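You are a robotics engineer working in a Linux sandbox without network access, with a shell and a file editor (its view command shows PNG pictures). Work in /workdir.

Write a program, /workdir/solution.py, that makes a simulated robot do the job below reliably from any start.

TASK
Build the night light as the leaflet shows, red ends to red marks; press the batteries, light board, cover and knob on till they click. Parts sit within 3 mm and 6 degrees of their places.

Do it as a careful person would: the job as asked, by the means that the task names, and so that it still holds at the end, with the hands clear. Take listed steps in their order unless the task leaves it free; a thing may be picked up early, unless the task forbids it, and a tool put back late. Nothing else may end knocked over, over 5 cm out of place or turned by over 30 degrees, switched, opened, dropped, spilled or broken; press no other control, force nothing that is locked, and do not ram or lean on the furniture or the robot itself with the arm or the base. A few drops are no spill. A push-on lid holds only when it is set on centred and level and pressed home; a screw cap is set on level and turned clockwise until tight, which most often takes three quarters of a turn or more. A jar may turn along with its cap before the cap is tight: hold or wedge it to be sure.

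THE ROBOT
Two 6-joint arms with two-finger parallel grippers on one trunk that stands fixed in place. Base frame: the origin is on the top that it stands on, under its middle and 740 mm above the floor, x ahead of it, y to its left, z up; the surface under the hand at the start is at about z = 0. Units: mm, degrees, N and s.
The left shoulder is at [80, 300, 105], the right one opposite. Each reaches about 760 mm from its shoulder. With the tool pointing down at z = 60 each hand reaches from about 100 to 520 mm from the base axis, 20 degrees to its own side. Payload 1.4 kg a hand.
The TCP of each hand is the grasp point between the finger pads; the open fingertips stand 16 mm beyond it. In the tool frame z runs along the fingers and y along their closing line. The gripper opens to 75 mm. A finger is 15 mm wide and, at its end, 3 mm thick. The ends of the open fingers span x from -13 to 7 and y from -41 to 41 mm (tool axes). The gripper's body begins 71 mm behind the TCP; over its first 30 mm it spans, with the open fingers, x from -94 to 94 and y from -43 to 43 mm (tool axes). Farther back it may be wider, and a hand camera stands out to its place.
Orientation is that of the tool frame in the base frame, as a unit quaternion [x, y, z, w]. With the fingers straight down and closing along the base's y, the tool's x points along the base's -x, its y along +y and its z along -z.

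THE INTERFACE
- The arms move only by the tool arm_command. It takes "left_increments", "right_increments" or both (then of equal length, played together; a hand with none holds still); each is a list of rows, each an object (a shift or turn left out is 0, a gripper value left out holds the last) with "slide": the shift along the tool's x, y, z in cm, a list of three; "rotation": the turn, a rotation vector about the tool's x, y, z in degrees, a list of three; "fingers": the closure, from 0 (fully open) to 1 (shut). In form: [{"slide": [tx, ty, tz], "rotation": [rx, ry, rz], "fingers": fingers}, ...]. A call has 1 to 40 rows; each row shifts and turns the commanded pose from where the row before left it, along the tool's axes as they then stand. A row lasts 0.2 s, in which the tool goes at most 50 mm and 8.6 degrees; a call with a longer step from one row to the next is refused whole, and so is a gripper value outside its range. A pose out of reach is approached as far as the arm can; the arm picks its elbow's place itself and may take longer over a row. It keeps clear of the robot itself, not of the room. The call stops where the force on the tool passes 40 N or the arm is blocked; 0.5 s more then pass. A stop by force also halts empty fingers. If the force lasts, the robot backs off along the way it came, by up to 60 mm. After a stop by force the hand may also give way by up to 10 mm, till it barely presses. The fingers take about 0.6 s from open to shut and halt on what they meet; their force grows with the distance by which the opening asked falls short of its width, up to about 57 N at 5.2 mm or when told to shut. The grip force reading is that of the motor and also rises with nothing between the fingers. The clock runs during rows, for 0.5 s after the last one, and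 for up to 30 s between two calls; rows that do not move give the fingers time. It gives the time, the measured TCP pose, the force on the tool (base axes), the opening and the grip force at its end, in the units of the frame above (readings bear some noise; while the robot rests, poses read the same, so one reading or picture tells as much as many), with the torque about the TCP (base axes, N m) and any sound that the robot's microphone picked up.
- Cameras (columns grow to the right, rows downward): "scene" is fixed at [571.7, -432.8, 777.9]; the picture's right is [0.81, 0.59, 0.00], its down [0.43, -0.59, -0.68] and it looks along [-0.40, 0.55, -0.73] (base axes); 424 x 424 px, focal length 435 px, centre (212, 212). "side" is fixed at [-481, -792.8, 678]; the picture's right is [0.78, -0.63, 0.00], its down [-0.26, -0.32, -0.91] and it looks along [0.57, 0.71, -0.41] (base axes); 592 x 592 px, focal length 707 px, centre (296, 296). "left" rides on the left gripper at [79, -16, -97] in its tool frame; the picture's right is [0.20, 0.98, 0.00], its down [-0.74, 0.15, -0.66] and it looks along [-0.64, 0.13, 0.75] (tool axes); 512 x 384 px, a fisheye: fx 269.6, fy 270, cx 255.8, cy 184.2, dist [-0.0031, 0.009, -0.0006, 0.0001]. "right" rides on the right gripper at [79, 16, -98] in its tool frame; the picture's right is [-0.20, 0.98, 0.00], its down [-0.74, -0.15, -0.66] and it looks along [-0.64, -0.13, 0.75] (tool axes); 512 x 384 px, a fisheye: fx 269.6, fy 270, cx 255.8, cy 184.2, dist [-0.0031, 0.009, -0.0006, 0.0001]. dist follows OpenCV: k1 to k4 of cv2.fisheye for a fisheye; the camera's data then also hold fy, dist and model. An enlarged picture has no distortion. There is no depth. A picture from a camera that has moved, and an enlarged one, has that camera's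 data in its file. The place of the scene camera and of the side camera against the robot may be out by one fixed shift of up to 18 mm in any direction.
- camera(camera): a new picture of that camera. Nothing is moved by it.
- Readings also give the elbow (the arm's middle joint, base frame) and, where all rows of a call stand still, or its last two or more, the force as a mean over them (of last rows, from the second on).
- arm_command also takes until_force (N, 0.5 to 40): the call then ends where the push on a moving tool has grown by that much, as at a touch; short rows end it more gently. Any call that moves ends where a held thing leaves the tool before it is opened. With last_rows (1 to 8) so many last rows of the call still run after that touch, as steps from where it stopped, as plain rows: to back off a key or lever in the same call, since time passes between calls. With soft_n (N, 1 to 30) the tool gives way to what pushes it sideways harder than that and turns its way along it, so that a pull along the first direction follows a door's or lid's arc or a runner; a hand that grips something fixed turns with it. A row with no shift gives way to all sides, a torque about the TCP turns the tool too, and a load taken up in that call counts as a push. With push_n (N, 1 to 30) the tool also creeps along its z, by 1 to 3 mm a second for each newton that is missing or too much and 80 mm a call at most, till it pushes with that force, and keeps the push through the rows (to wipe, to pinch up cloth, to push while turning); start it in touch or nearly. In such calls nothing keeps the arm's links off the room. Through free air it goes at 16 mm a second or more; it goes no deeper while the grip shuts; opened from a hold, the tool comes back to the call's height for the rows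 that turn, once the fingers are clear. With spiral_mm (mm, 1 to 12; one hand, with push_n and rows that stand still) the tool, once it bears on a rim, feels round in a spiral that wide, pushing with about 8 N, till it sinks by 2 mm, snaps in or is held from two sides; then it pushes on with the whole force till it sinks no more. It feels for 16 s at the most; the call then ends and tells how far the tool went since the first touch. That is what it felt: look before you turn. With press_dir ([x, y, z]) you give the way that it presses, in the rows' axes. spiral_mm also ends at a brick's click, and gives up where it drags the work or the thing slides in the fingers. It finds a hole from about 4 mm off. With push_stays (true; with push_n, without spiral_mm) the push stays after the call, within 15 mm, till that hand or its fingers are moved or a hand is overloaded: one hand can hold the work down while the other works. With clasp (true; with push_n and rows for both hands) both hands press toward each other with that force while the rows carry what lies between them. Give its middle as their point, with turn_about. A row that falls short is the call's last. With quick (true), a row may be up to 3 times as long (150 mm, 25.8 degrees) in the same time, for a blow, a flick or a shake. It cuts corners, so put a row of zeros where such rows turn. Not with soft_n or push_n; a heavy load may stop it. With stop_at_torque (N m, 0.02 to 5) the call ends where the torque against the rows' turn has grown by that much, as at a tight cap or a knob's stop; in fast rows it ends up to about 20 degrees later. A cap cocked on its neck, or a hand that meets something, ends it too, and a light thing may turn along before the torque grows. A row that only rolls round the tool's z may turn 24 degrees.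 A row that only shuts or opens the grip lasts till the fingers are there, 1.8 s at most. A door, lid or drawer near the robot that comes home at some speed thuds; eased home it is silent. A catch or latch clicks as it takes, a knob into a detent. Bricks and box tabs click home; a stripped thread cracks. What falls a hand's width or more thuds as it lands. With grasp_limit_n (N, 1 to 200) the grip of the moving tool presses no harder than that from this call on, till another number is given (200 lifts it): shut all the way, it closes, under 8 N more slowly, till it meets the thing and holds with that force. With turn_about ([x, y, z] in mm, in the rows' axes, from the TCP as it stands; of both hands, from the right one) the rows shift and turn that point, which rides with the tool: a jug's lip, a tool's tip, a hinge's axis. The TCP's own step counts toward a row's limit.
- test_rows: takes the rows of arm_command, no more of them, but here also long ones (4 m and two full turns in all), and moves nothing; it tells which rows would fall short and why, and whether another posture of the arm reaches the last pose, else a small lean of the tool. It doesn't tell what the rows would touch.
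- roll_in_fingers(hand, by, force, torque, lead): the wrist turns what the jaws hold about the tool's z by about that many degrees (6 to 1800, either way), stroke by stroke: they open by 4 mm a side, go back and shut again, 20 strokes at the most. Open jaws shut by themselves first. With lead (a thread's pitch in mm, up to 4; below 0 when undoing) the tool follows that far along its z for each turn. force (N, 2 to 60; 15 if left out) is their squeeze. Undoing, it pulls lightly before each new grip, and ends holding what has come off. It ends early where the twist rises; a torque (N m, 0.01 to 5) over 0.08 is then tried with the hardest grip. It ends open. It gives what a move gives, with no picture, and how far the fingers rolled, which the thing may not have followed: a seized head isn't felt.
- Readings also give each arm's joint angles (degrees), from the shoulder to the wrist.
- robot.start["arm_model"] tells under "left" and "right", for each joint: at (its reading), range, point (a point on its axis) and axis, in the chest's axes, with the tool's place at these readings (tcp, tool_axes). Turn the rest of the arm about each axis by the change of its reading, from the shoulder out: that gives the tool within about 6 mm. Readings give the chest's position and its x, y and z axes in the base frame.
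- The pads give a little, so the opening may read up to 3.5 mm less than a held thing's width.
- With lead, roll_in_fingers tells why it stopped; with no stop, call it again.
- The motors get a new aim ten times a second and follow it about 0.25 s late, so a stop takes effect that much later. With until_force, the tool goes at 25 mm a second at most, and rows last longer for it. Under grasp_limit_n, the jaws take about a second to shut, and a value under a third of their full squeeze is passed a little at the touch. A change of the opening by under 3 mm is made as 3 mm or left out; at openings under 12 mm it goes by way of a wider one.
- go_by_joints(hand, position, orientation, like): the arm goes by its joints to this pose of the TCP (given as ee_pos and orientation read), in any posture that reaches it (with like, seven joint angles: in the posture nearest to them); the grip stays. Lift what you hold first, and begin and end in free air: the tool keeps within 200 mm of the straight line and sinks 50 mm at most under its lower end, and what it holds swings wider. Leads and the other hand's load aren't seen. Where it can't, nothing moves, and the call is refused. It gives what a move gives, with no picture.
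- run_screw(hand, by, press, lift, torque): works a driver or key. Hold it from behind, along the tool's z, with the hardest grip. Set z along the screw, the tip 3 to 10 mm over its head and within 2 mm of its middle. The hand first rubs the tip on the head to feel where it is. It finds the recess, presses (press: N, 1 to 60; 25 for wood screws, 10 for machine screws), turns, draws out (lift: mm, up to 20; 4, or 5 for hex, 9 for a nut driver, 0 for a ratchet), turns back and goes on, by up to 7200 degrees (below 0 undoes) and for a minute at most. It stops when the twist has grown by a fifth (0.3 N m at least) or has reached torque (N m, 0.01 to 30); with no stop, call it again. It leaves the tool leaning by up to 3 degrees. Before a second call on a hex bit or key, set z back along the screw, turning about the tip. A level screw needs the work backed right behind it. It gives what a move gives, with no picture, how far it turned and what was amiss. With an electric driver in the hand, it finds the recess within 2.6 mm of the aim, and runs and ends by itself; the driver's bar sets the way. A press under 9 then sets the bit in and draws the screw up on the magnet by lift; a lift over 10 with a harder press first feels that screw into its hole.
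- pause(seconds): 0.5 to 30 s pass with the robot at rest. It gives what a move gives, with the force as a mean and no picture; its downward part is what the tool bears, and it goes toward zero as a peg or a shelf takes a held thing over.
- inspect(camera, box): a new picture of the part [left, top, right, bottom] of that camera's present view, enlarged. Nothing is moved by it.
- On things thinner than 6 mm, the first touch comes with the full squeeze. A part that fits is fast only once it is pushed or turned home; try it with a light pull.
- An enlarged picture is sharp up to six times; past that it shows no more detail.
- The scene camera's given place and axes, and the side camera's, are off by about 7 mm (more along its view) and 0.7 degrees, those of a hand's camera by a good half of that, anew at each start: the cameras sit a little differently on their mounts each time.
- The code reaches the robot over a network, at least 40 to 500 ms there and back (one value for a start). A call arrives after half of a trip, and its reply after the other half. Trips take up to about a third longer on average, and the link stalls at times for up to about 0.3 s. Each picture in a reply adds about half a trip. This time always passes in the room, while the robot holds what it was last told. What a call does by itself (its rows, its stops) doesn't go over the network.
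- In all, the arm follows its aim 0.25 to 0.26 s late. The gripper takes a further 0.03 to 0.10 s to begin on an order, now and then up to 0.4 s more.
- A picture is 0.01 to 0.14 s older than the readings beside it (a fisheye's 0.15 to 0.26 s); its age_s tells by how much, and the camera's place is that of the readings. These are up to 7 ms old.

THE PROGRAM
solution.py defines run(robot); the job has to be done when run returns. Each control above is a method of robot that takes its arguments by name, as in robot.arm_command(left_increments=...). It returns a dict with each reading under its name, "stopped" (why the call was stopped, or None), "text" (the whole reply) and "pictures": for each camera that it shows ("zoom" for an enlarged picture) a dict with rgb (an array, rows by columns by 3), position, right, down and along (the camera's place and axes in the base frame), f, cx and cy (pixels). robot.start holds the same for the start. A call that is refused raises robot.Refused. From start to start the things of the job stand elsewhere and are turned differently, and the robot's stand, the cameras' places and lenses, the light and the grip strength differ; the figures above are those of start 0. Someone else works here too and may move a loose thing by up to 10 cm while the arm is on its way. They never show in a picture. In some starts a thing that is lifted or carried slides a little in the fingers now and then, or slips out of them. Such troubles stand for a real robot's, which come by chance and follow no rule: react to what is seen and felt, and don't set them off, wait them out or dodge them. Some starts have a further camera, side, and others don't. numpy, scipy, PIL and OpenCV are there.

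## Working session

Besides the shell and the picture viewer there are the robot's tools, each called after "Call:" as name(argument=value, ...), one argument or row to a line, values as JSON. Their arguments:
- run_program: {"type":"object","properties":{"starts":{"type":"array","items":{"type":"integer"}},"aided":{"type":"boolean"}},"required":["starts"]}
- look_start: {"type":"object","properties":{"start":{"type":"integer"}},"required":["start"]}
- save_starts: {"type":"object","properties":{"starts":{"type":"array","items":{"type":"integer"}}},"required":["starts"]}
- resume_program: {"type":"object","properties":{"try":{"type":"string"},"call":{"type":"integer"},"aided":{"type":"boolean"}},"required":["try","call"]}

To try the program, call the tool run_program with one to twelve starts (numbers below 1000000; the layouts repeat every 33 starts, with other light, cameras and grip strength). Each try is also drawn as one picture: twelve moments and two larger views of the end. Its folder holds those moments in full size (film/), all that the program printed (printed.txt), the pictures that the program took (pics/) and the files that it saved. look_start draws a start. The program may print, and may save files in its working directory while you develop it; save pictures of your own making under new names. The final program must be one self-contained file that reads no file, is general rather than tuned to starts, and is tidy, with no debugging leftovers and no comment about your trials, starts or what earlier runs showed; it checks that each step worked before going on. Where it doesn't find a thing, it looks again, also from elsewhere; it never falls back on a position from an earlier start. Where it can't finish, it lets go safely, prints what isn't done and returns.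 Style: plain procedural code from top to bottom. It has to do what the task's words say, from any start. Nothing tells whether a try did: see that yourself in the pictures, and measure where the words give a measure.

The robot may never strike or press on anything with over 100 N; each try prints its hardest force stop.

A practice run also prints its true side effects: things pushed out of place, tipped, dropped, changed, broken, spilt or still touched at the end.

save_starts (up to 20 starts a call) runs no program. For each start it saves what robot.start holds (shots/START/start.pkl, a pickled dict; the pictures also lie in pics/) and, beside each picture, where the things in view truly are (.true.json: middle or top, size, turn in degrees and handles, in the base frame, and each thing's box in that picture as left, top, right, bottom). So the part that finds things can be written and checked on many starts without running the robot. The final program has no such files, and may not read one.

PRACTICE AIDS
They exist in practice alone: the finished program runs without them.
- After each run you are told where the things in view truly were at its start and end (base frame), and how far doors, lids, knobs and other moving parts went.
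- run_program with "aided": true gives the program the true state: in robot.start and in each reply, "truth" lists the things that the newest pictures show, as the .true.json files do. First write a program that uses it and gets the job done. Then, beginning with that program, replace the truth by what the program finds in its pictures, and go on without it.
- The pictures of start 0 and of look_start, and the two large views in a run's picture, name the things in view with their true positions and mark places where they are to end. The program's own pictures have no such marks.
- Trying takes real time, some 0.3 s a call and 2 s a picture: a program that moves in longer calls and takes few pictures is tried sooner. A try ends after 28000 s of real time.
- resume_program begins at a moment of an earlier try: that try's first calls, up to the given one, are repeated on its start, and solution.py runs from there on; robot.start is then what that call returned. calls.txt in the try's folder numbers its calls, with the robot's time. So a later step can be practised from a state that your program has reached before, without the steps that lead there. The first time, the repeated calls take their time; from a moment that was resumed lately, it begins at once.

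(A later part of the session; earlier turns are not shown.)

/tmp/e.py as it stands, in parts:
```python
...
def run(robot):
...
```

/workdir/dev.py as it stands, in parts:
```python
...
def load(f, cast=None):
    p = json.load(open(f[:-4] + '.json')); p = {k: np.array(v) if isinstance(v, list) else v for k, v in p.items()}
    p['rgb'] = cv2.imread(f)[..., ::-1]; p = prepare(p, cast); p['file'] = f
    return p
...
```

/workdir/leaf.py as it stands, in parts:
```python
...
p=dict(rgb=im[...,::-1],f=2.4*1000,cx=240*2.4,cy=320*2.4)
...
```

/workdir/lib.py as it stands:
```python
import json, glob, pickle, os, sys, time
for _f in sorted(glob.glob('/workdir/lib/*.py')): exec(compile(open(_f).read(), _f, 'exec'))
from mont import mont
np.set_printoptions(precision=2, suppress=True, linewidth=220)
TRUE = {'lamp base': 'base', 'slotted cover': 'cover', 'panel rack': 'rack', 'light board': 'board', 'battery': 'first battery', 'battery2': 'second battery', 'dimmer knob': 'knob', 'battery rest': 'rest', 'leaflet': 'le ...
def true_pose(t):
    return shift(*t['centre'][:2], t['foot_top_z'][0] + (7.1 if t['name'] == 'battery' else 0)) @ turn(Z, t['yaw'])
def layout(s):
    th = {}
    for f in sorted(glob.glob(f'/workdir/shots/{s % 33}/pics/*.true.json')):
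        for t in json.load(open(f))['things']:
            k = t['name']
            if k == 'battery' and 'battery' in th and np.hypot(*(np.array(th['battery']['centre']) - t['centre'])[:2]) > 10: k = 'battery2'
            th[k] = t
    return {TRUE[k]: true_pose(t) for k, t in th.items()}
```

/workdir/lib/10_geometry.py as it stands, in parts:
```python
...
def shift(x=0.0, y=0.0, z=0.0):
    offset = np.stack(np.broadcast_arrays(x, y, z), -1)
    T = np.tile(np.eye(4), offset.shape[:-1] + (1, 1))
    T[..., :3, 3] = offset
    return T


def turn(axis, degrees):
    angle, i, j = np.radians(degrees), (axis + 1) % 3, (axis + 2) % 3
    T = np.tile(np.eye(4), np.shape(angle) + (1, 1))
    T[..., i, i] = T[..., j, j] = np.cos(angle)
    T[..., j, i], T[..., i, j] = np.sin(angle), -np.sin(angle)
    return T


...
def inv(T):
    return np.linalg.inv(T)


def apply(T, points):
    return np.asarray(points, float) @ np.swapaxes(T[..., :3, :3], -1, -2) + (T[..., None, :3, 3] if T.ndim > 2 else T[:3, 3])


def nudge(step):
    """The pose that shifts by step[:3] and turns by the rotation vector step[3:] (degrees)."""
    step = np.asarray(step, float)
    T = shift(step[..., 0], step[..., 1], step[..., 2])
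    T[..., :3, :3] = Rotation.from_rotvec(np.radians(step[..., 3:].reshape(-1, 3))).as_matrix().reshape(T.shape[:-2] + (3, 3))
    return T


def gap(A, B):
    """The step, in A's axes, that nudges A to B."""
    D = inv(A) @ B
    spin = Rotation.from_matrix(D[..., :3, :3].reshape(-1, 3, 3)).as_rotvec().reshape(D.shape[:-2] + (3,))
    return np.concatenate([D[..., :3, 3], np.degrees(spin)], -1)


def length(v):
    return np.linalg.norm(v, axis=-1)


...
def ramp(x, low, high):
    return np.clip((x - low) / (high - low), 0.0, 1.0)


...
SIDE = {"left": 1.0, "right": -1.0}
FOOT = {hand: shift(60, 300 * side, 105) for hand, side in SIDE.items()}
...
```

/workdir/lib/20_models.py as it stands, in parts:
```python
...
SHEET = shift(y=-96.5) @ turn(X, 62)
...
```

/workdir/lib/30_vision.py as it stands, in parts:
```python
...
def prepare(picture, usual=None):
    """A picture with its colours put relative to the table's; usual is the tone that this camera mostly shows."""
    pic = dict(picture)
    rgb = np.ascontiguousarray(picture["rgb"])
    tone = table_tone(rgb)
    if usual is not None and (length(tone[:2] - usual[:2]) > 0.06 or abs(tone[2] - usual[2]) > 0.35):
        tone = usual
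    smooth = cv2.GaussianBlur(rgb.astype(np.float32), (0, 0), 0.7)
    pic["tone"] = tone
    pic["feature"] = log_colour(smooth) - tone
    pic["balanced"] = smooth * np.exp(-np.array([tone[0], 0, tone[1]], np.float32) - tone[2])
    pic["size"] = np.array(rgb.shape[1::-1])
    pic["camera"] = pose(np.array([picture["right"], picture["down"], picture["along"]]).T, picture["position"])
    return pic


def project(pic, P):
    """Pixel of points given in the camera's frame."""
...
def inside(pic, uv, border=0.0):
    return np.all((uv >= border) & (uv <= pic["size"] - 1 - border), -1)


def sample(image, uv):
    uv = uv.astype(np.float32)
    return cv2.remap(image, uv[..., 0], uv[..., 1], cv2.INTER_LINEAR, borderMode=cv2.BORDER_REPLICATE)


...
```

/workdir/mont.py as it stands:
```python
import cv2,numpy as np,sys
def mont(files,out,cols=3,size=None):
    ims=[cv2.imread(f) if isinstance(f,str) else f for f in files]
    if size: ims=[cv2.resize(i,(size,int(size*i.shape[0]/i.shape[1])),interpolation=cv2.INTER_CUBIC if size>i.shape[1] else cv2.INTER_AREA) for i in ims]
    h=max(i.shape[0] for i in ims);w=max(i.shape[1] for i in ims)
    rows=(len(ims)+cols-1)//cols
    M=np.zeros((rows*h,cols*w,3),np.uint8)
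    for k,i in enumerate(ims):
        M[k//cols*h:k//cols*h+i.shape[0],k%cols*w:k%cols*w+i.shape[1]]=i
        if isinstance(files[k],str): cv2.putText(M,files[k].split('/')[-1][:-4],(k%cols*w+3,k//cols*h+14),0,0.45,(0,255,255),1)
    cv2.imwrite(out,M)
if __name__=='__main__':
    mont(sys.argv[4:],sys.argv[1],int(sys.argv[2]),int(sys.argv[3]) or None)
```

View /workdir/v/a.png

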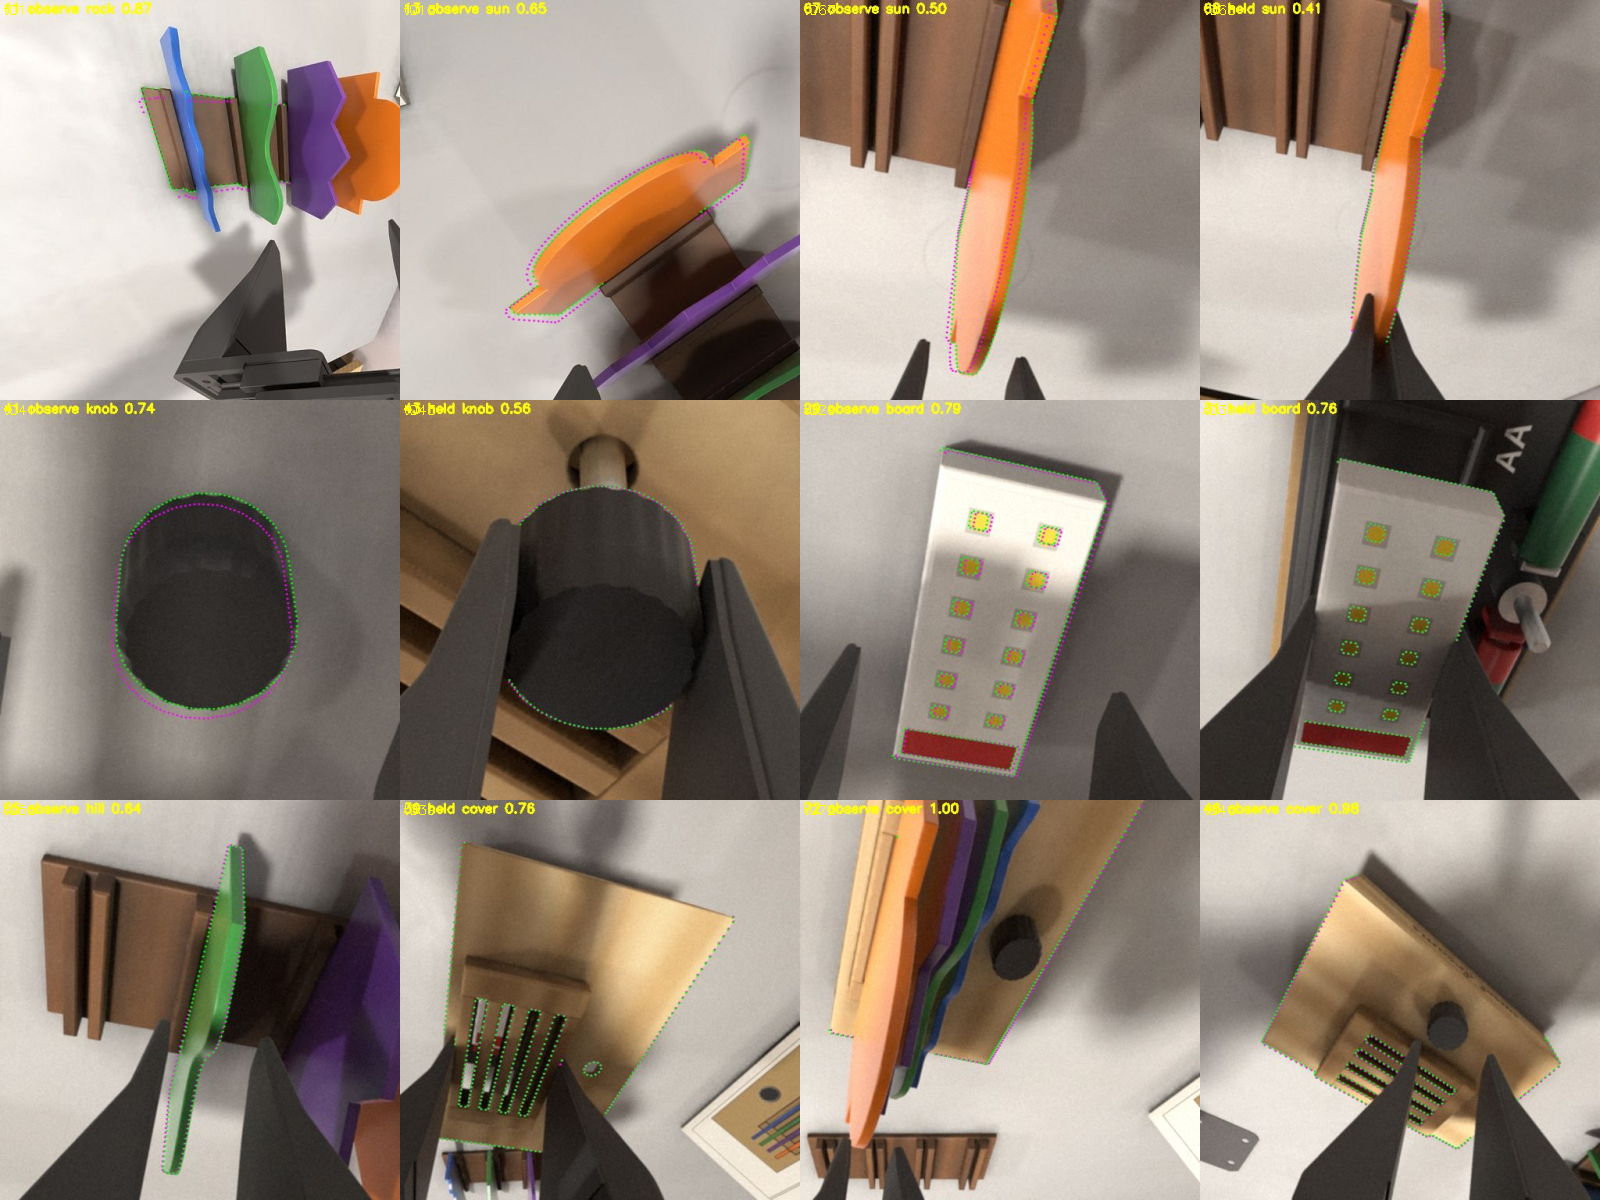

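```bash
cd /workdir; cat leaf.py | head -40; grep -n -A14 -i 'leaflet' src/models.py | head -60; ls v; python3 - <<'EOF'
from lib import *
R={}
for s in range(33):
    P=layout(s)
    for n,T in P.items(): R.setdefault(n,[]).append([*T[:2,3],np.degrees(np.arctan2(T[1,0],T[0,0])),min(length(T[:2,3]-FOOT[h][:2,3]) for h in SIDE)])
for n,v in R.items():
    v=np.array(v); print('%-15s'%n,len(v),v.min(0).round(),v.max(0).round())
for s in (0,1,2,3,4,5,15,18,29):
    st=pickle.load(open(f'shots/{s}/start.pkl','rb')); p=st['pictures']['scene']; print(s,list(st['pictures']),np.round(p['position']),np.round(p['along'],2),p['f'],st['left_ee_pos'],st['right_ee_pos'])
EOF
```

```text
from dev import *
W=pose(rz(np.radians(-96)),[573,43,0]); F=W@pose(rx(np.radians(62)),[0,-96.5,0])
acc=[];
for f in sorted(glob.glob('runs/004_start4/pics/*zoom.png')):
    p=load(f); im=rectify(p,inv(p['camera'])@F,(-240,240),(-20,320),0,2.4,0).astype(np.float32)
    p['rgb']=np.pad(np.full((420,420,3),255,np.uint8),((2,2),(2,2),(0,0))); w=rectify(p,inv(p['camera'])@F,(-240,240),(-20,320),0,2.4,0)/255.
    acc.append((im*w,w))
im=(sum(a for a,_ in acc)/(sum(w for _,w in acc)+1e-6)).astype(np.uint8)
p=dict(rgb=im[...,::-1],f=2.4*1000,cx=240*2.4,cy=320*2.4)
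cv2.imwrite('v/a.png',rectify(p,pose(np.diag([1.,-1,-1]),[0,0,1000]),(-240,240),(-20,320),0,2.4,20))
fs = sorted(glob.glob('runs/006_start4/pics/*zoom.png'))
RW=pose(rz(np.radians(-64)),[246,-193,0]); ims=[]
for k in range(4):
    p=load(fs[41+k]); ims.append(rectify(p,inv(p['camera'])@RW,(-75,75),(-10,150),-69+46*k,3.2,10,'xz'))
mont(ims,'v/b.png',4)
82:def leaflet_solids():
83-    """The sheet on its stand, with the larger coloured areas of its drawings."""
84-    sheet = pose(rx(np.radians(62)), (0, -96.5, 0))
85-    areas = [(((73, 11), (175, 11), (175, 79), (73, 79)), "wood"),
86-             (((-57, 24), (-8, 11), (8, 30), (8, 43), (-57, 38)), "wood"),
87-             (((-44, 50), (-4, 41), (-4, 52), (-44, 61)), "blue"),
88-             (((-42, 62), (-3, 53), (-3, 61), (-36, 69)), "green"),
89-             (((-39, 71), (-2, 62), (-5, 72), (-20, 76), (-34, 76)), "purple"),
90-             (((-193, 212), (-126, 191), (-105, 220), (-171, 239)), "dark"),
91-             (((111, 214), (165, 201), (182, 229), (129, 246)), "wood"),
92-             (((-197, 96), (-101, 95), (-101, 138), (-173, 154), (-197, 128)), "wood"),
93-             (((33, 145), (69, 134), (69, 149), (41, 159), (33, 157)), "green"),
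94-             (((135, 143), (167, 132), (167, 149), (153, 158), (135, 156)), "purple"),
95-             (((-69, 147), (-29, 137), (-29, 147), (-69, 158)), "blue")]
96-    solids = [(apply(sheet, box((-210, 210), (0, 297), (-3, 0))), "paper")]
a.png
baseviews.pkl
baseviews2.pkl
calib_0.pkl
calib_1.pkl
calib_3.pkl
finger.pkl
base            33 [ 135. -228. -168.  150.] [446. 281. 177. 427.]
wave            33 [ 112. -426. -162.  123.] [425.  61. -10. 366.]
hill            33 [ 156. -419. -162.  165.] [458.  27. -10. 398.]
mountain        33 [ 199. -418. -162.  200.] [492.  32. -10. 433.]
sun             33 [ 240. -434. -162.  237.] [524.  52. -10. 469.]
first battery   33 [ -94. -128. -177.  118.] [721. 624. 166. 662.]
second battery  33 [  60. -131. -176.  144.] [593. 751. 179. 553.]
board           33 [  61. -260. -159.  112.] [646. 646. 161. 589.]
cover           33 [ 127. -225. -175.  167.] [453. 664. 170. 536.]
knob            33 [  18.  -73. -170.  130.] [510. 755. 151. 501.]
rest            33 [ 21. 130. -45. 170.] [629. 630.  45. 595.]
rack            33 [ 177. -418. -162.  182.] [475.  25. -10. 416.]
leaflet         25 [ 498. -118. -145.  449.] [659. 278. -35. 665.]
0 ['scene', 'right', 'left', 'side'] [ 572. -433.  778.] [-0.4   0.55 -0.73] 434.6 [397.8, 296.6, 112.8] [398.7, -296.7, 119.0]
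1 ['scene', 'right', 'left', 'side'] [-336. -436.  692.] [ 0.64  0.56 -0.52] 392.3 [397.1, 296.6, 112.0] [398.9, -296.5, 118.7]
2 ['scene', 'right', 'left', 'side'] [-441. -385. 1208.] [ 0.41  0.48 -0.78] 574.9 [397.0, 296.3, 112.5] [399.2, -295.8, 118.9]
3 ['scene', 'right', 'left', 'side'] [-286. -349.  663.] [ 0.74  0.4  -0.55] 421.4 [396.9, 296.8, 124.0] [294.2, -375.8, 125.1]
4 ['scene', 'right', 'left', 'side'] [-209. -285.  853.] [ 0.5   0.39 -0.78] 522.5 [397.7, 296.4, 126.0] [394.5, -296.6, 124.5]
5 ['scene', 'right', 'left', 'side'] [ -36. -310.  927.] [ 0.25  0.48 -0.84] 441.9 [191.1, 629.3, 113.0] [396.5, -296.1, 121.0]
15 ['scene', 'right', 'left', 'side'] [790. 556. 857.] [-0.44 -0.35 -0.83] 429.0 [396.8, 296.6, 119.6] [295.9, -243.4, 127.2]
18 ['scene', 'right', 'left', 'side'] [395. 873. 768.] [ 0.02 -0.72 -0.69] 464.5 [211.1, 517.0, 111.7] [399.2, -296.7, 119.3]
29 ['scene', 'right', 'left', 'side'] [-222.  168.  872.] [ 0.43 -0.32 -0.84] 368.7 [309.6, 296.4, 117.1] [399.4, -296.7, 118.9]
```

```bash
cd /workdir; rm -f v/*.png; python3 leaf.py; python3 - <<'EOF'
from lib import *
ims=[]
for s in (2,3,5,12,13,15,18,20,22,24,27,29):
    ims.append(f'shots/{s}/pics/'+[f for f in sorted(os.listdir(f'shots/{s}/pics')) if f.endswith('scene.png')][0])
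mont(ims,'v/c.png',4,400)
EOF
```

```text
(no output)
```

View /workdir/v/a.png

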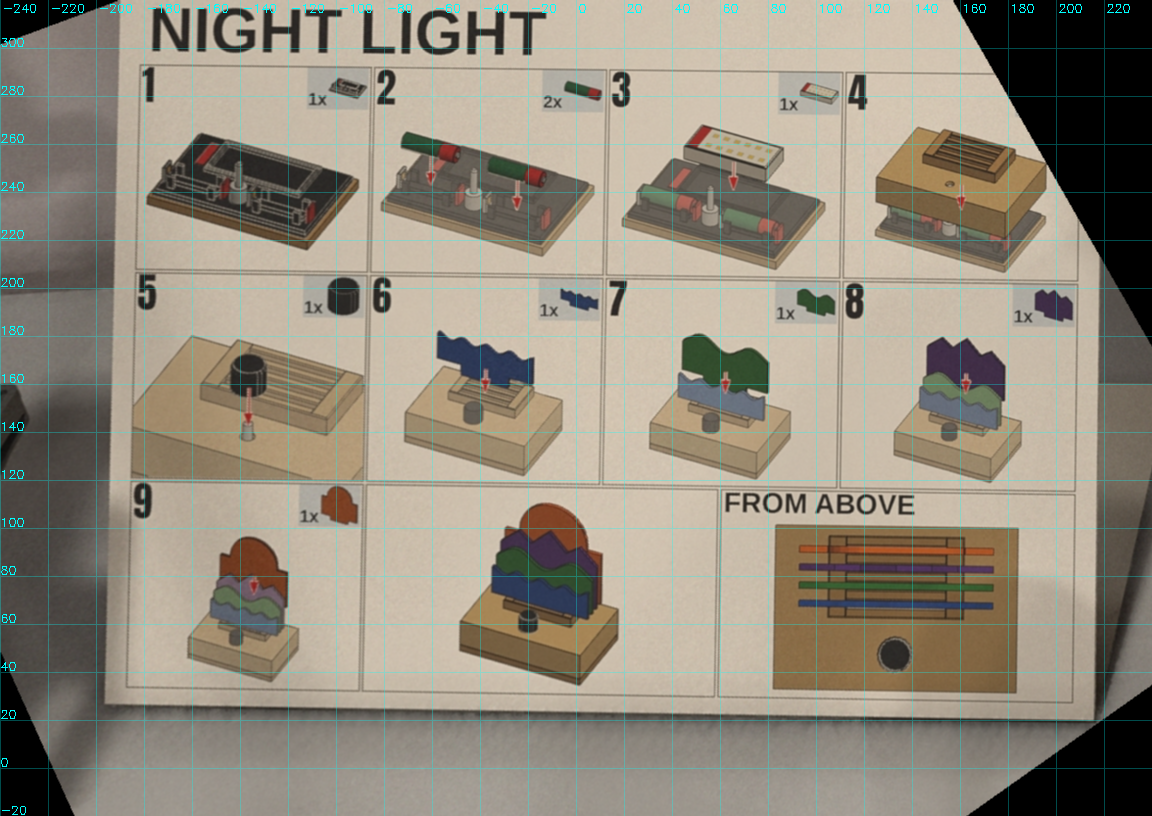

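View /workdir/v/c.png

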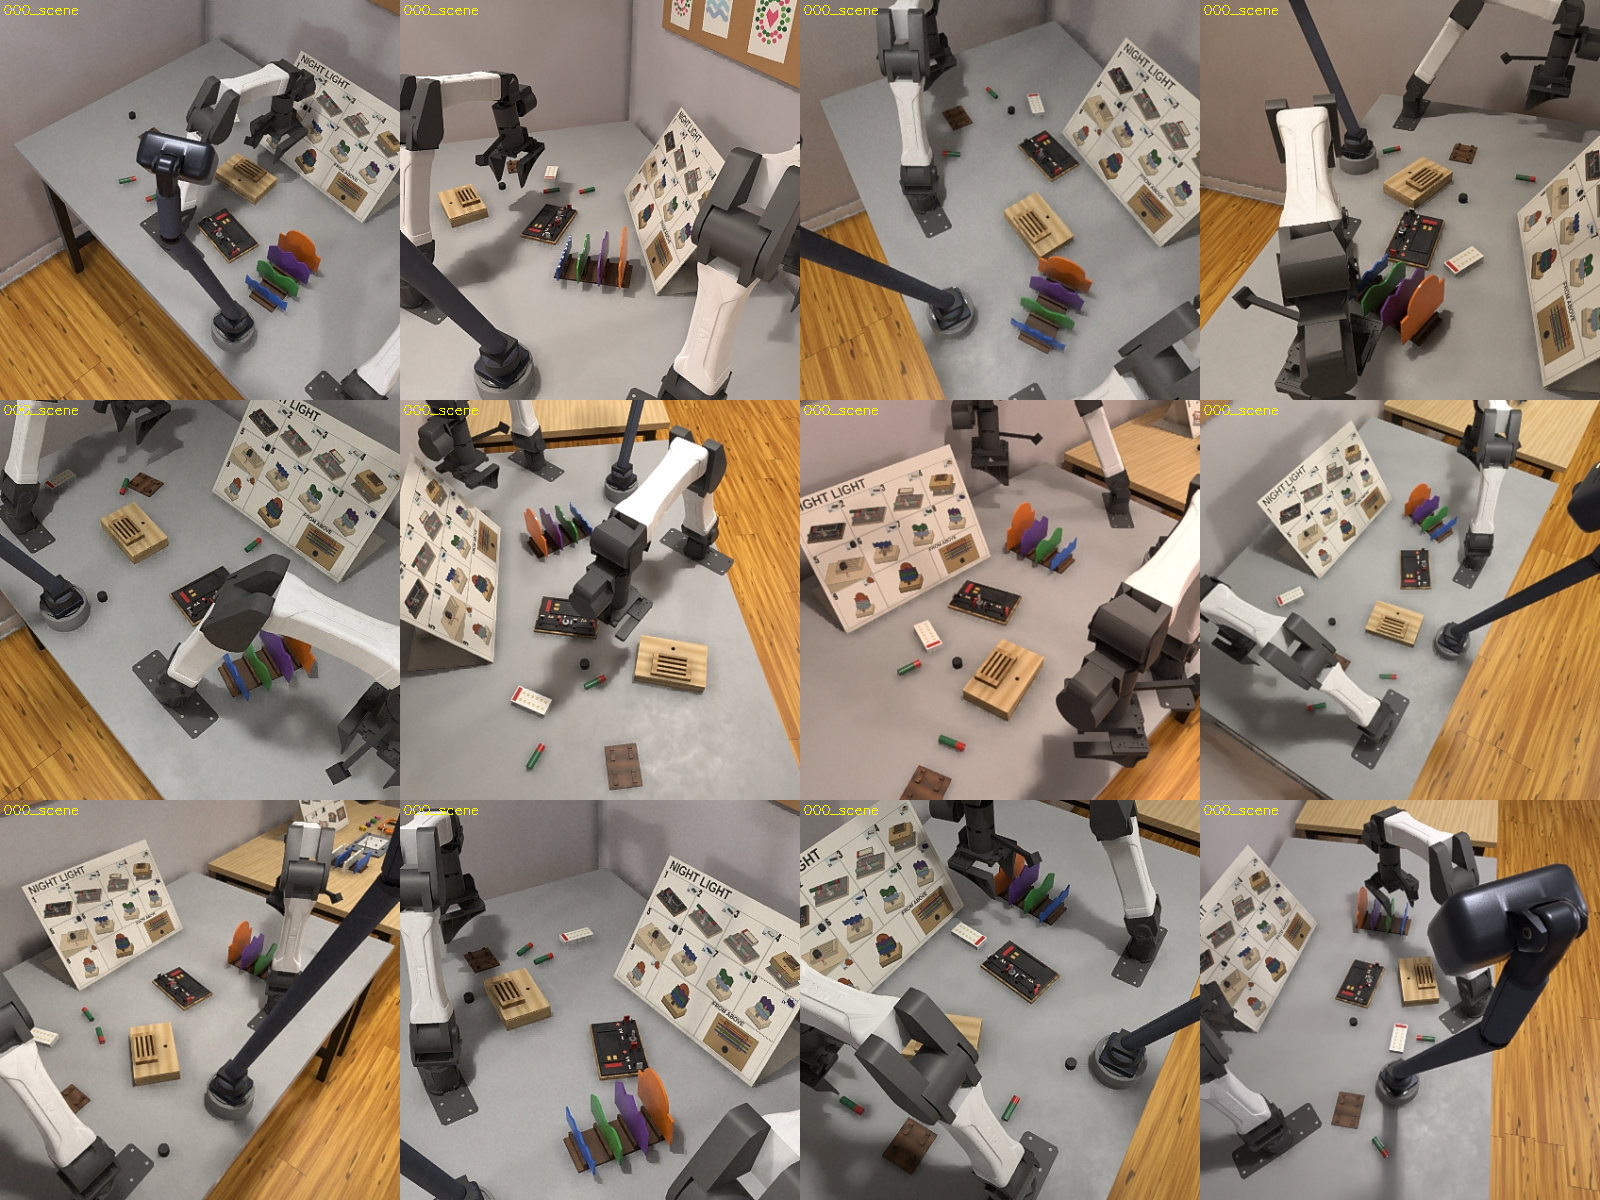

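```bash
cd /workdir; rm -f v/*.png; python3 - <<'EOF'
from lib import *
st=pickle.load(open('shots/22/start.pkl','rb')); im=st['pictures']['scene']['rgb'][30:230,10:210,::-1]
im=cv2.resize(im,None,fx=4,fy=4,interpolation=cv2.INTER_CUBIC)
cv2.imwrite('v/a.png',im)
m=st['arm_model']['left']
print([ (j['range']) for j in m['joints']] if 'joints' in m else m)
EOF
```

```text
{'at': [0.35, 25.76, 0.0, 74.12, 80.89, 89.67, 0.42], 'range': [[-148.0, 173.0], [-88.0, 118.0], [0.0, 0.0], [2.0, 175.0], [-88.0, 88.0], [2.0, 178.0], [-118.0, 118.0]], 'point': [[60.0, 300.0, -40.9], [80.0, 299.9, 0.0], [80.0, 299.9, 0.0], [194.7, 299.1, 237.8], [446.4, 297.6, 254.9], [484.9, 297.4, 180.4], [444.9, 297.4, 145.6]], 'axis': [[0.0, 0.0, -1.0], [0.0062, 1.0, 0.0], [0.0, 0.0, 0.0], [0.0062, 1.0, 0.0], [0.0062, 1.0, 0.0], [0.9999, -0.0062, -0.0134], [0.0134, 0.0056, 0.9999]], 'slides': [False, False, False, False, False, False, False], 'tcp': [399.2, 296.6, 15.2], 'tool_axes': [[-0.9999, -0.0012, 0.0134], [-0.0013, 1.0, -0.0056], [-0.0134, -0.0056, -0.9999]]}
```

View /workdir/v/a.png

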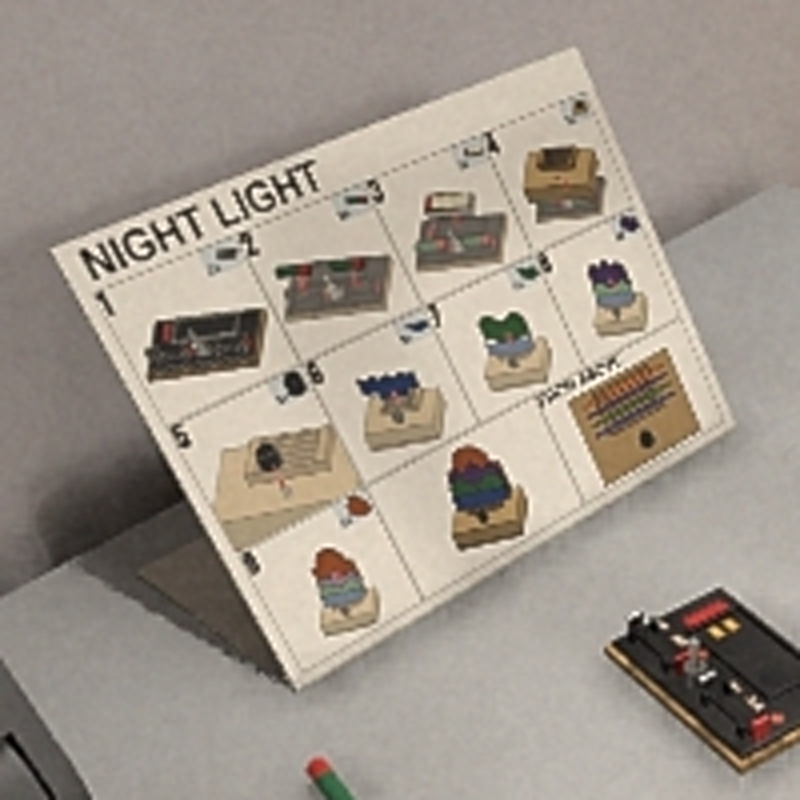

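```bash
cd /workdir; cat > leaf2.py <<'EOF'
from lib import *
st=pickle.load(open('shots/22/start.pkl','rb')); pic=prepare(st['pictures']['scene'])
c=(np.array([(51,249),(576,47),(734,425),(297,686)])+0.5)/4-0.5+[10,30]
W,H=30,21; k=10
M=cv2.getPerspectiveTransform(np.float32(c),np.float32([(0,0),(W*k,0),(W*k,H*k),(0,H*k)])-0.5)
f=cv2.warpPerspective(pic['feature'],M,(W*k,H*k),flags=cv2.INTER_LINEAR)
paper=cv2.GaussianBlur(cv2.morphologyEx(f[...,2],cv2.MORPH_CLOSE,np.ones((71,71))),(0,0),15)
f[...,2]-=paper; f[...,:2]-=np.median(f[f[...,2]>-0.06][:,:2],0)
g=f.reshape(H,k,W,k,3).mean((1,3))
g[0,:][g[0,:,2]>-0.3]=0; g[-1]=0; g[:,0]=0; g[:,-1]=0
pal={'.':(0,0,-0.05),':':(0,0,-0.35),'+':(0,0,-0.7),'#':(0,0,-1.2),'w':(0.05,-0.15,-0.3),'W':(0.15,-0.35,-0.75),'b':(-0.25,0.3,-0.8),'g':(-0.3,-0.15,-0.9),'p':(0.15,0.35,-0.9),'o':(0.45,-0.25,-0.8)}
P=np.array(list(pal.values())); d=(((g[:,:,None]-P)*[2,2,1])**2).sum(-1); L=np.array(list(pal))[d.argmin(-1)]
for r in L: print(''.join(r))
for n,kk in enumerate(pal): print(kk,(d.argmin(-1)==n).sum(),g[d.argmin(-1)==n].mean(0))
EOF
python3 leaf2.py
```

```text
.:............................
.:::::...:::..................
......:::....:::.....::.....:.
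..............................
..++:....++:.....:::....WWWw..
.+#+###::+++++:.:+++:..wWWWWw.
.:++##+.::++++.:+++++:.:++W+:.
.....:......:.....:::....:::..
......:::.....::.....::.....:.
......::.............:......:.
..ww:.....+b:....+gg.....pp...
.ww++www..:++....:++.....++...
.wwwwwww.wwwww...w::w...w:::..
.wwwwwww..:ww....:ww....:ww...
.:....w:...........::.:.......
......:w....:ow.....wwwwwwww..
...wo.......#p+.....wWWWoWWw..
...:o:.....:bb#.....ww++++Ww..
...:+:.....WW++w....wWWWWWWw..
...www.....wWWW.....wWWWWWWw..
..............................
. 389 [ 0.   -0.   -0.05]
: 79 [ 0.01 -0.02 -0.34]
+ 47 [ 0.04 -0.03 -0.73]
# 8 [-0.02  0.   -1.14]
w 64 [ 0.07 -0.11 -0.32]
W 31 [ 0.16 -0.24 -0.66]
b 3 [-0.15  0.2  -1.  ]
g 2 [-0.19 -0.18 -0.74]
p 3 [ 0.12  0.21 -0.96]
o 4 [ 0.32 -0.15 -0.79]
```

```bash
cd /workdir; python3 - <<'EOF'
import subprocess
rows=subprocess.run('python3 leaf2.py',shell=True,capture_output=True,text=True).stdout.split('\n')[:21]
def sub(p,a,b,n=1):
    s=open(p).read(); assert a in s,(p,a); open(p,'w').write(s.replace(a,b) if n==0 else s.replace(a,b,n))
rows[0]='.'*30
open('lib/35_leaflet.py','w').write('''# ---------------------------------------------------------------- the leaflet, which stands in the arms' way

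LEAFLET_FACE = """
'''+'\n'.join(rows)+'''""".split()
INKS = {".": (0, 0, -0.05), ":": (0, 0, -0.34), "+": (0.04, -0.03, -0.73), "#": (0, 0, -1.14), "w": (0.07, -0.11, -0.32),
        "W": (0.16, -0.24, -0.66), "b": (-0.15, 0.2, -1), "g": (-0.19, -0.18, -0.74), "p": (0.12, 0.21, -0.96), "o": (0.32, -0.15, -0.79)}


def leaflet_match(pic, poses, columns, blur):
    """How well the picture agrees with the leaflet's face at each of these poses in the camera's frame."""
    stress = np.float32([2.5, 2.5, 1])
    face = np.float32([[INKS[c] for c in row] for row in LEAFLET_FACE]) * stress
    face = cv2.resize(face, (columns, round(0.7 * columns)), interpolation=cv2.INTER_AREA)
    x, y = np.meshgrid(*((np.arange(n) + 0.5) / n for n in face.shape[1::-1]))
    points, face = apply(SHEET, np.stack([420 * x - 210, 297 - 297 * y, 0 * x], -1).reshape(-1, 3)), face.reshape(-1, 3)
    if ("ink", blur) not in pic:
        ink = pic["feature"] * stress
        ink[..., 2] -= cv2.blur(cv2.morphologyEx(ink[..., 2], cv2.MORPH_CLOSE, np.ones((41, 41))), (21, 21))
        pic["ink", blur] = cv2.GaussianBlur(ink, (0, 0), blur)
    scores = []
    for part in np.array_split(poses, len(poses) // 4000 + 1):
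        uv = project(pic, apply(part, points))
        seen = (inside(pic, uv) * sample(pic["open"], uv))[..., None].astype(np.float32)
        count = seen.sum(1, keepdims=True) + 1e-3
        a, b = (seen * (v - (seen * v).sum(1, keepdims=True) / count) for v in (sample(pic["ink", blur], uv), face))
        match = (a * b).sum((1, 2)) / np.sqrt(((a * a).sum((1, 2)) + 0.01 * count[:, 0, 0]) * (b * b).sum((1, 2)) + 1e-6)
        scores.append(match * ramp(count[:, 0, 0] / len(points), -0.1, 0.45))
    return np.concatenate(scores)


def refine_leaflet(pic, T, mm, degrees, random):
    """The best pose of the leaflet near T in the camera's frame, and how well it agrees."""
    steps, size = np.zeros((1, 6)), np.array([mm, mm, 0.5 * mm, 0.3 * degrees, 0.3 * degrees, degrees])
    for n in range(12):
        steps = np.vstack([steps[:1], steps[random.integers(len(steps), size=200)] + random.normal(0, 1, (200, 6)) * size * 0.72 ** n])
        scores = leaflet_match(pic, T @ nudge(steps), *((15, 4.0) if n < 3 else (30, 1.8)))
        steps = steps[np.argsort(0.004 * length(steps / size) ** 2 - scores)[:12]]
    return T @ nudge(steps[0]), float(scores.max())


def spot_leaflet(pic, camera, random):
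    """The likeliest pose of the leaflet in the frame of a camera at this pose, and how well it agrees."""
    x, y, facing = (v.ravel() for v in np.meshgrid(np.arange(240, 900, 20), np.arange(-660, 661, 20), np.arange(-72, 73, 8)))
    poses = inv(camera) @ shift(x, y) @ turn(Z, np.degrees(np.arctan2(y, x)) - 90 + facing)
    poses = poses[inside(pic, project(pic, apply(poses @ SHEET, [(0, 120, 0)])[:, 0]), -40)]
    if not len(poses):
        return np.eye(4), 0.0
    scores, found = leaflet_match(pic, poses, 15, 4.0), []
    for _ in range(4):
        T = poses[scores.argmax()]
        found.append(refine_leaflet(pic, T, 14.0, 5.0, random))
        scores[length(poses[:, :3, 3] - T[:3, 3]) < 50] = -1
    return max(found, key=lambda match: match[1])


''')
sub('lib/30_vision.py','''    pic["size"] = np.array(rgb.shape[1::-1])
''','''    pic["size"], pic["open"] = np.array(rgb.shape[1::-1]), np.ones(rgb.shape[:2], np.float32)
''')
EOF
cat > test_leaf.py <<'EOF'
from lib import *
rng=np.random.default_rng(0)
for s in range(33):
    st=pickle.load(open(f'shots/{s}/start.pkl','rb')); L=layout(s).get('leaflet'); out=[]
    for cam in ('scene','side'):
        if cam not in st['pictures']: continue
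        t=time.time(); pic=prepare(st['pictures'][cam]); T,sc=spot_leaflet(pic,pic['camera'],rng); W=pic['camera']@T
        out.append('%s %.2f %-40s %.1fs'%(cam,sc,str(gap(L,W).round()) if L is not None else str(W[:3,3].round()),time.time()-t))
    print(s,' | '.join(out))
EOF
python3 test_leaf.py
```

```text
0 scene 0.83 [-18.   9.   6.  -2.   0.  -0.]          0.9s | side 0.40 [-23.  23.   3.  -0.   0.  -0.]          1.0s
1 scene 0.41 [-9. 32.  4.  0. -0. -4.]                1.1s | side 0.43 [-26.  28.   2.  -0.   0.   2.]          1.2s
2 scene 0.51 [-6. -2.  2. -1.  1.  1.]                0.9s | side 0.45 [-56.  54.   6.  -1.   1.   4.]          1.1s
3 scene 0.77 [-15.  11.   9.  -1.   1.  -0.]          1.1s | side 0.73 [-1.  3.  8. -1. -0.  0.]                1.2s
4 scene 0.89 [ 2. 25.  6. -1.  0. -1.]                1.0s | side 0.26 [-108.   -9.   10.    0.   -0.  101.]    0.9s
5 scene 0.87 [619. 135.   9.]                         0.9s | side 0.30 [441. 221.   1.]                         1.1s
6 scene 0.48 [-49.  31.   1.  -2.   0.  -1.]          1.2s | side 0.30 [-317. -276.   -1.   -2.   -1.    3.]    0.9s
7 scene 0.86 [623. 234.   0.]                         1.1s | side 0.79 [621. 240.  -1.]                         1.1s
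8 scene 0.32 [-313.  223.   -1.    1.   -1.   67.]    1.2s | side 0.42 [-6. 25.  7. -0.  0.  4.]                1.1s
9 scene 0.33 [319.  84.   2.  -1.   1. -40.]          1.2s | side 0.39 [-21.  47.   0.   0.  -1.  -0.]          1.2s
10 scene 0.46 [-11.  44.   1.  -1.   1.   1.]          1.2s | side 0.39 [59. 69. -0. -0. -1. -5.]                1.2s
11 scene 0.48 [ 8. 21. 12. -1.  1.  4.]                1.2s | side 0.33 [-269.  112.   -6.   -1.   -2.  -19.]    1.1s
12 scene 0.86 [ 568. -234.    6.]                      1.0s | side 0.88 [ 581. -275.    5.]                      1.2s
13 scene 0.87 [ 614. -129.    6.]                      1.1s | side 0.84 [618. -84.   4.]                         1.0s
14 scene 0.84 [ 610. -247.    6.]                      1.0s | side 0.26 [336. -58.   0.]                         1.2s
15 scene 0.87 [ 4. -1.  3. -2. -1. -1.]                1.1s | side 0.30 [-300. -664.   10.   -1.   -1.   79.]    1.2s
16 scene 0.84 [-16.  13.   8.  -1.   1.   1.]          1.1s | side 0.33 [ 606. -155.    2.   -1.   -0.  -29.]    1.1s
17 scene 0.35 [-300. -127.    3.    0.   -1.  105.]    0.9s | side 0.87 [-3. -1.  4. -2. -0.  0.]                1.2s
18 scene 0.85 [16. 29. 13. -2. -2. -3.]                1.2s | side 0.48 [-19.   5.  -3.  -2.  -0.  -1.]          1.2s
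19 scene 0.34 [-519. -328.    2.   -0.   -1.   25.]    1.1s | side 0.87 [-3. -6.  8. -2. -1. -0.]                1.1s
20 scene 0.87 [ 557. -244.    6.]                      1.1s | side 0.29 [316.  66.   7.]                         1.0s
21 scene 0.86 [-8. 10.  4. -2.  0.  1.]                1.0s | side 0.87 [-5. 17.  5. -2. -0. -0.]                1.2s
22 scene 0.88 [ 600. -231.    2.]                      1.0s | side 0.81 [ 602. -211.    5.]                      1.0s
23 scene 0.86 [ 7.  8.  3. -1.  0. -2.]                1.0s | side 0.33 [ -86. -268.    6.   -0.   -1.  -42.]    1.0s
24 scene 0.87 [616. 219.   6.]                         0.9s | side 0.44 [656. 270.  -3.]                         1.0s
25 scene 0.33 [345. -35.  -4.   1.   1. -62.]          0.9s | side 0.37 [-42.  43.   0.  -0.   1.   3.]          1.1s
26 scene 0.50 [-17.  31.   1.  -1.   0.   2.]          1.0s | side 0.33 [174. -97.   1.   2.  -2. -97.]          0.9s
27 scene 0.83 [14. 25.  8. -1. -1. -2.]                1.0s | side 0.29 [-267.  224.    4.   -0.    1.  -10.]    1.1s
28 scene 0.53 [-8.  4.  4. -1.  1.  0.]                0.9s | side 0.33 [ 846.   16.    2.    2.    0. -115.]    1.2s
29 scene 0.83 [32. 29.  4. -2. -1. -2.]                1.0s | side 0.74 [-22.   5.   4.  -3.   0.  -0.]          0.9s
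30 scene 0.37 [197. 300.   0.  -0.   1.   3.]          1.0s | side 0.87 [ 5. -7.  2. -2. -0. -1.]                1.0s
31 scene 0.35 [33. 22. -0.  0. -0.  0.]                1.1s | side 0.51 [16. -6.  8. -1. -1. -2.]                1.0s
32 scene 0.70 [-8. -1. -1. -1. -0. -0.]                1.0s | side 0.29 [ 114. -179.   -0.   -3.   -0.  -77.]    0.9s
```

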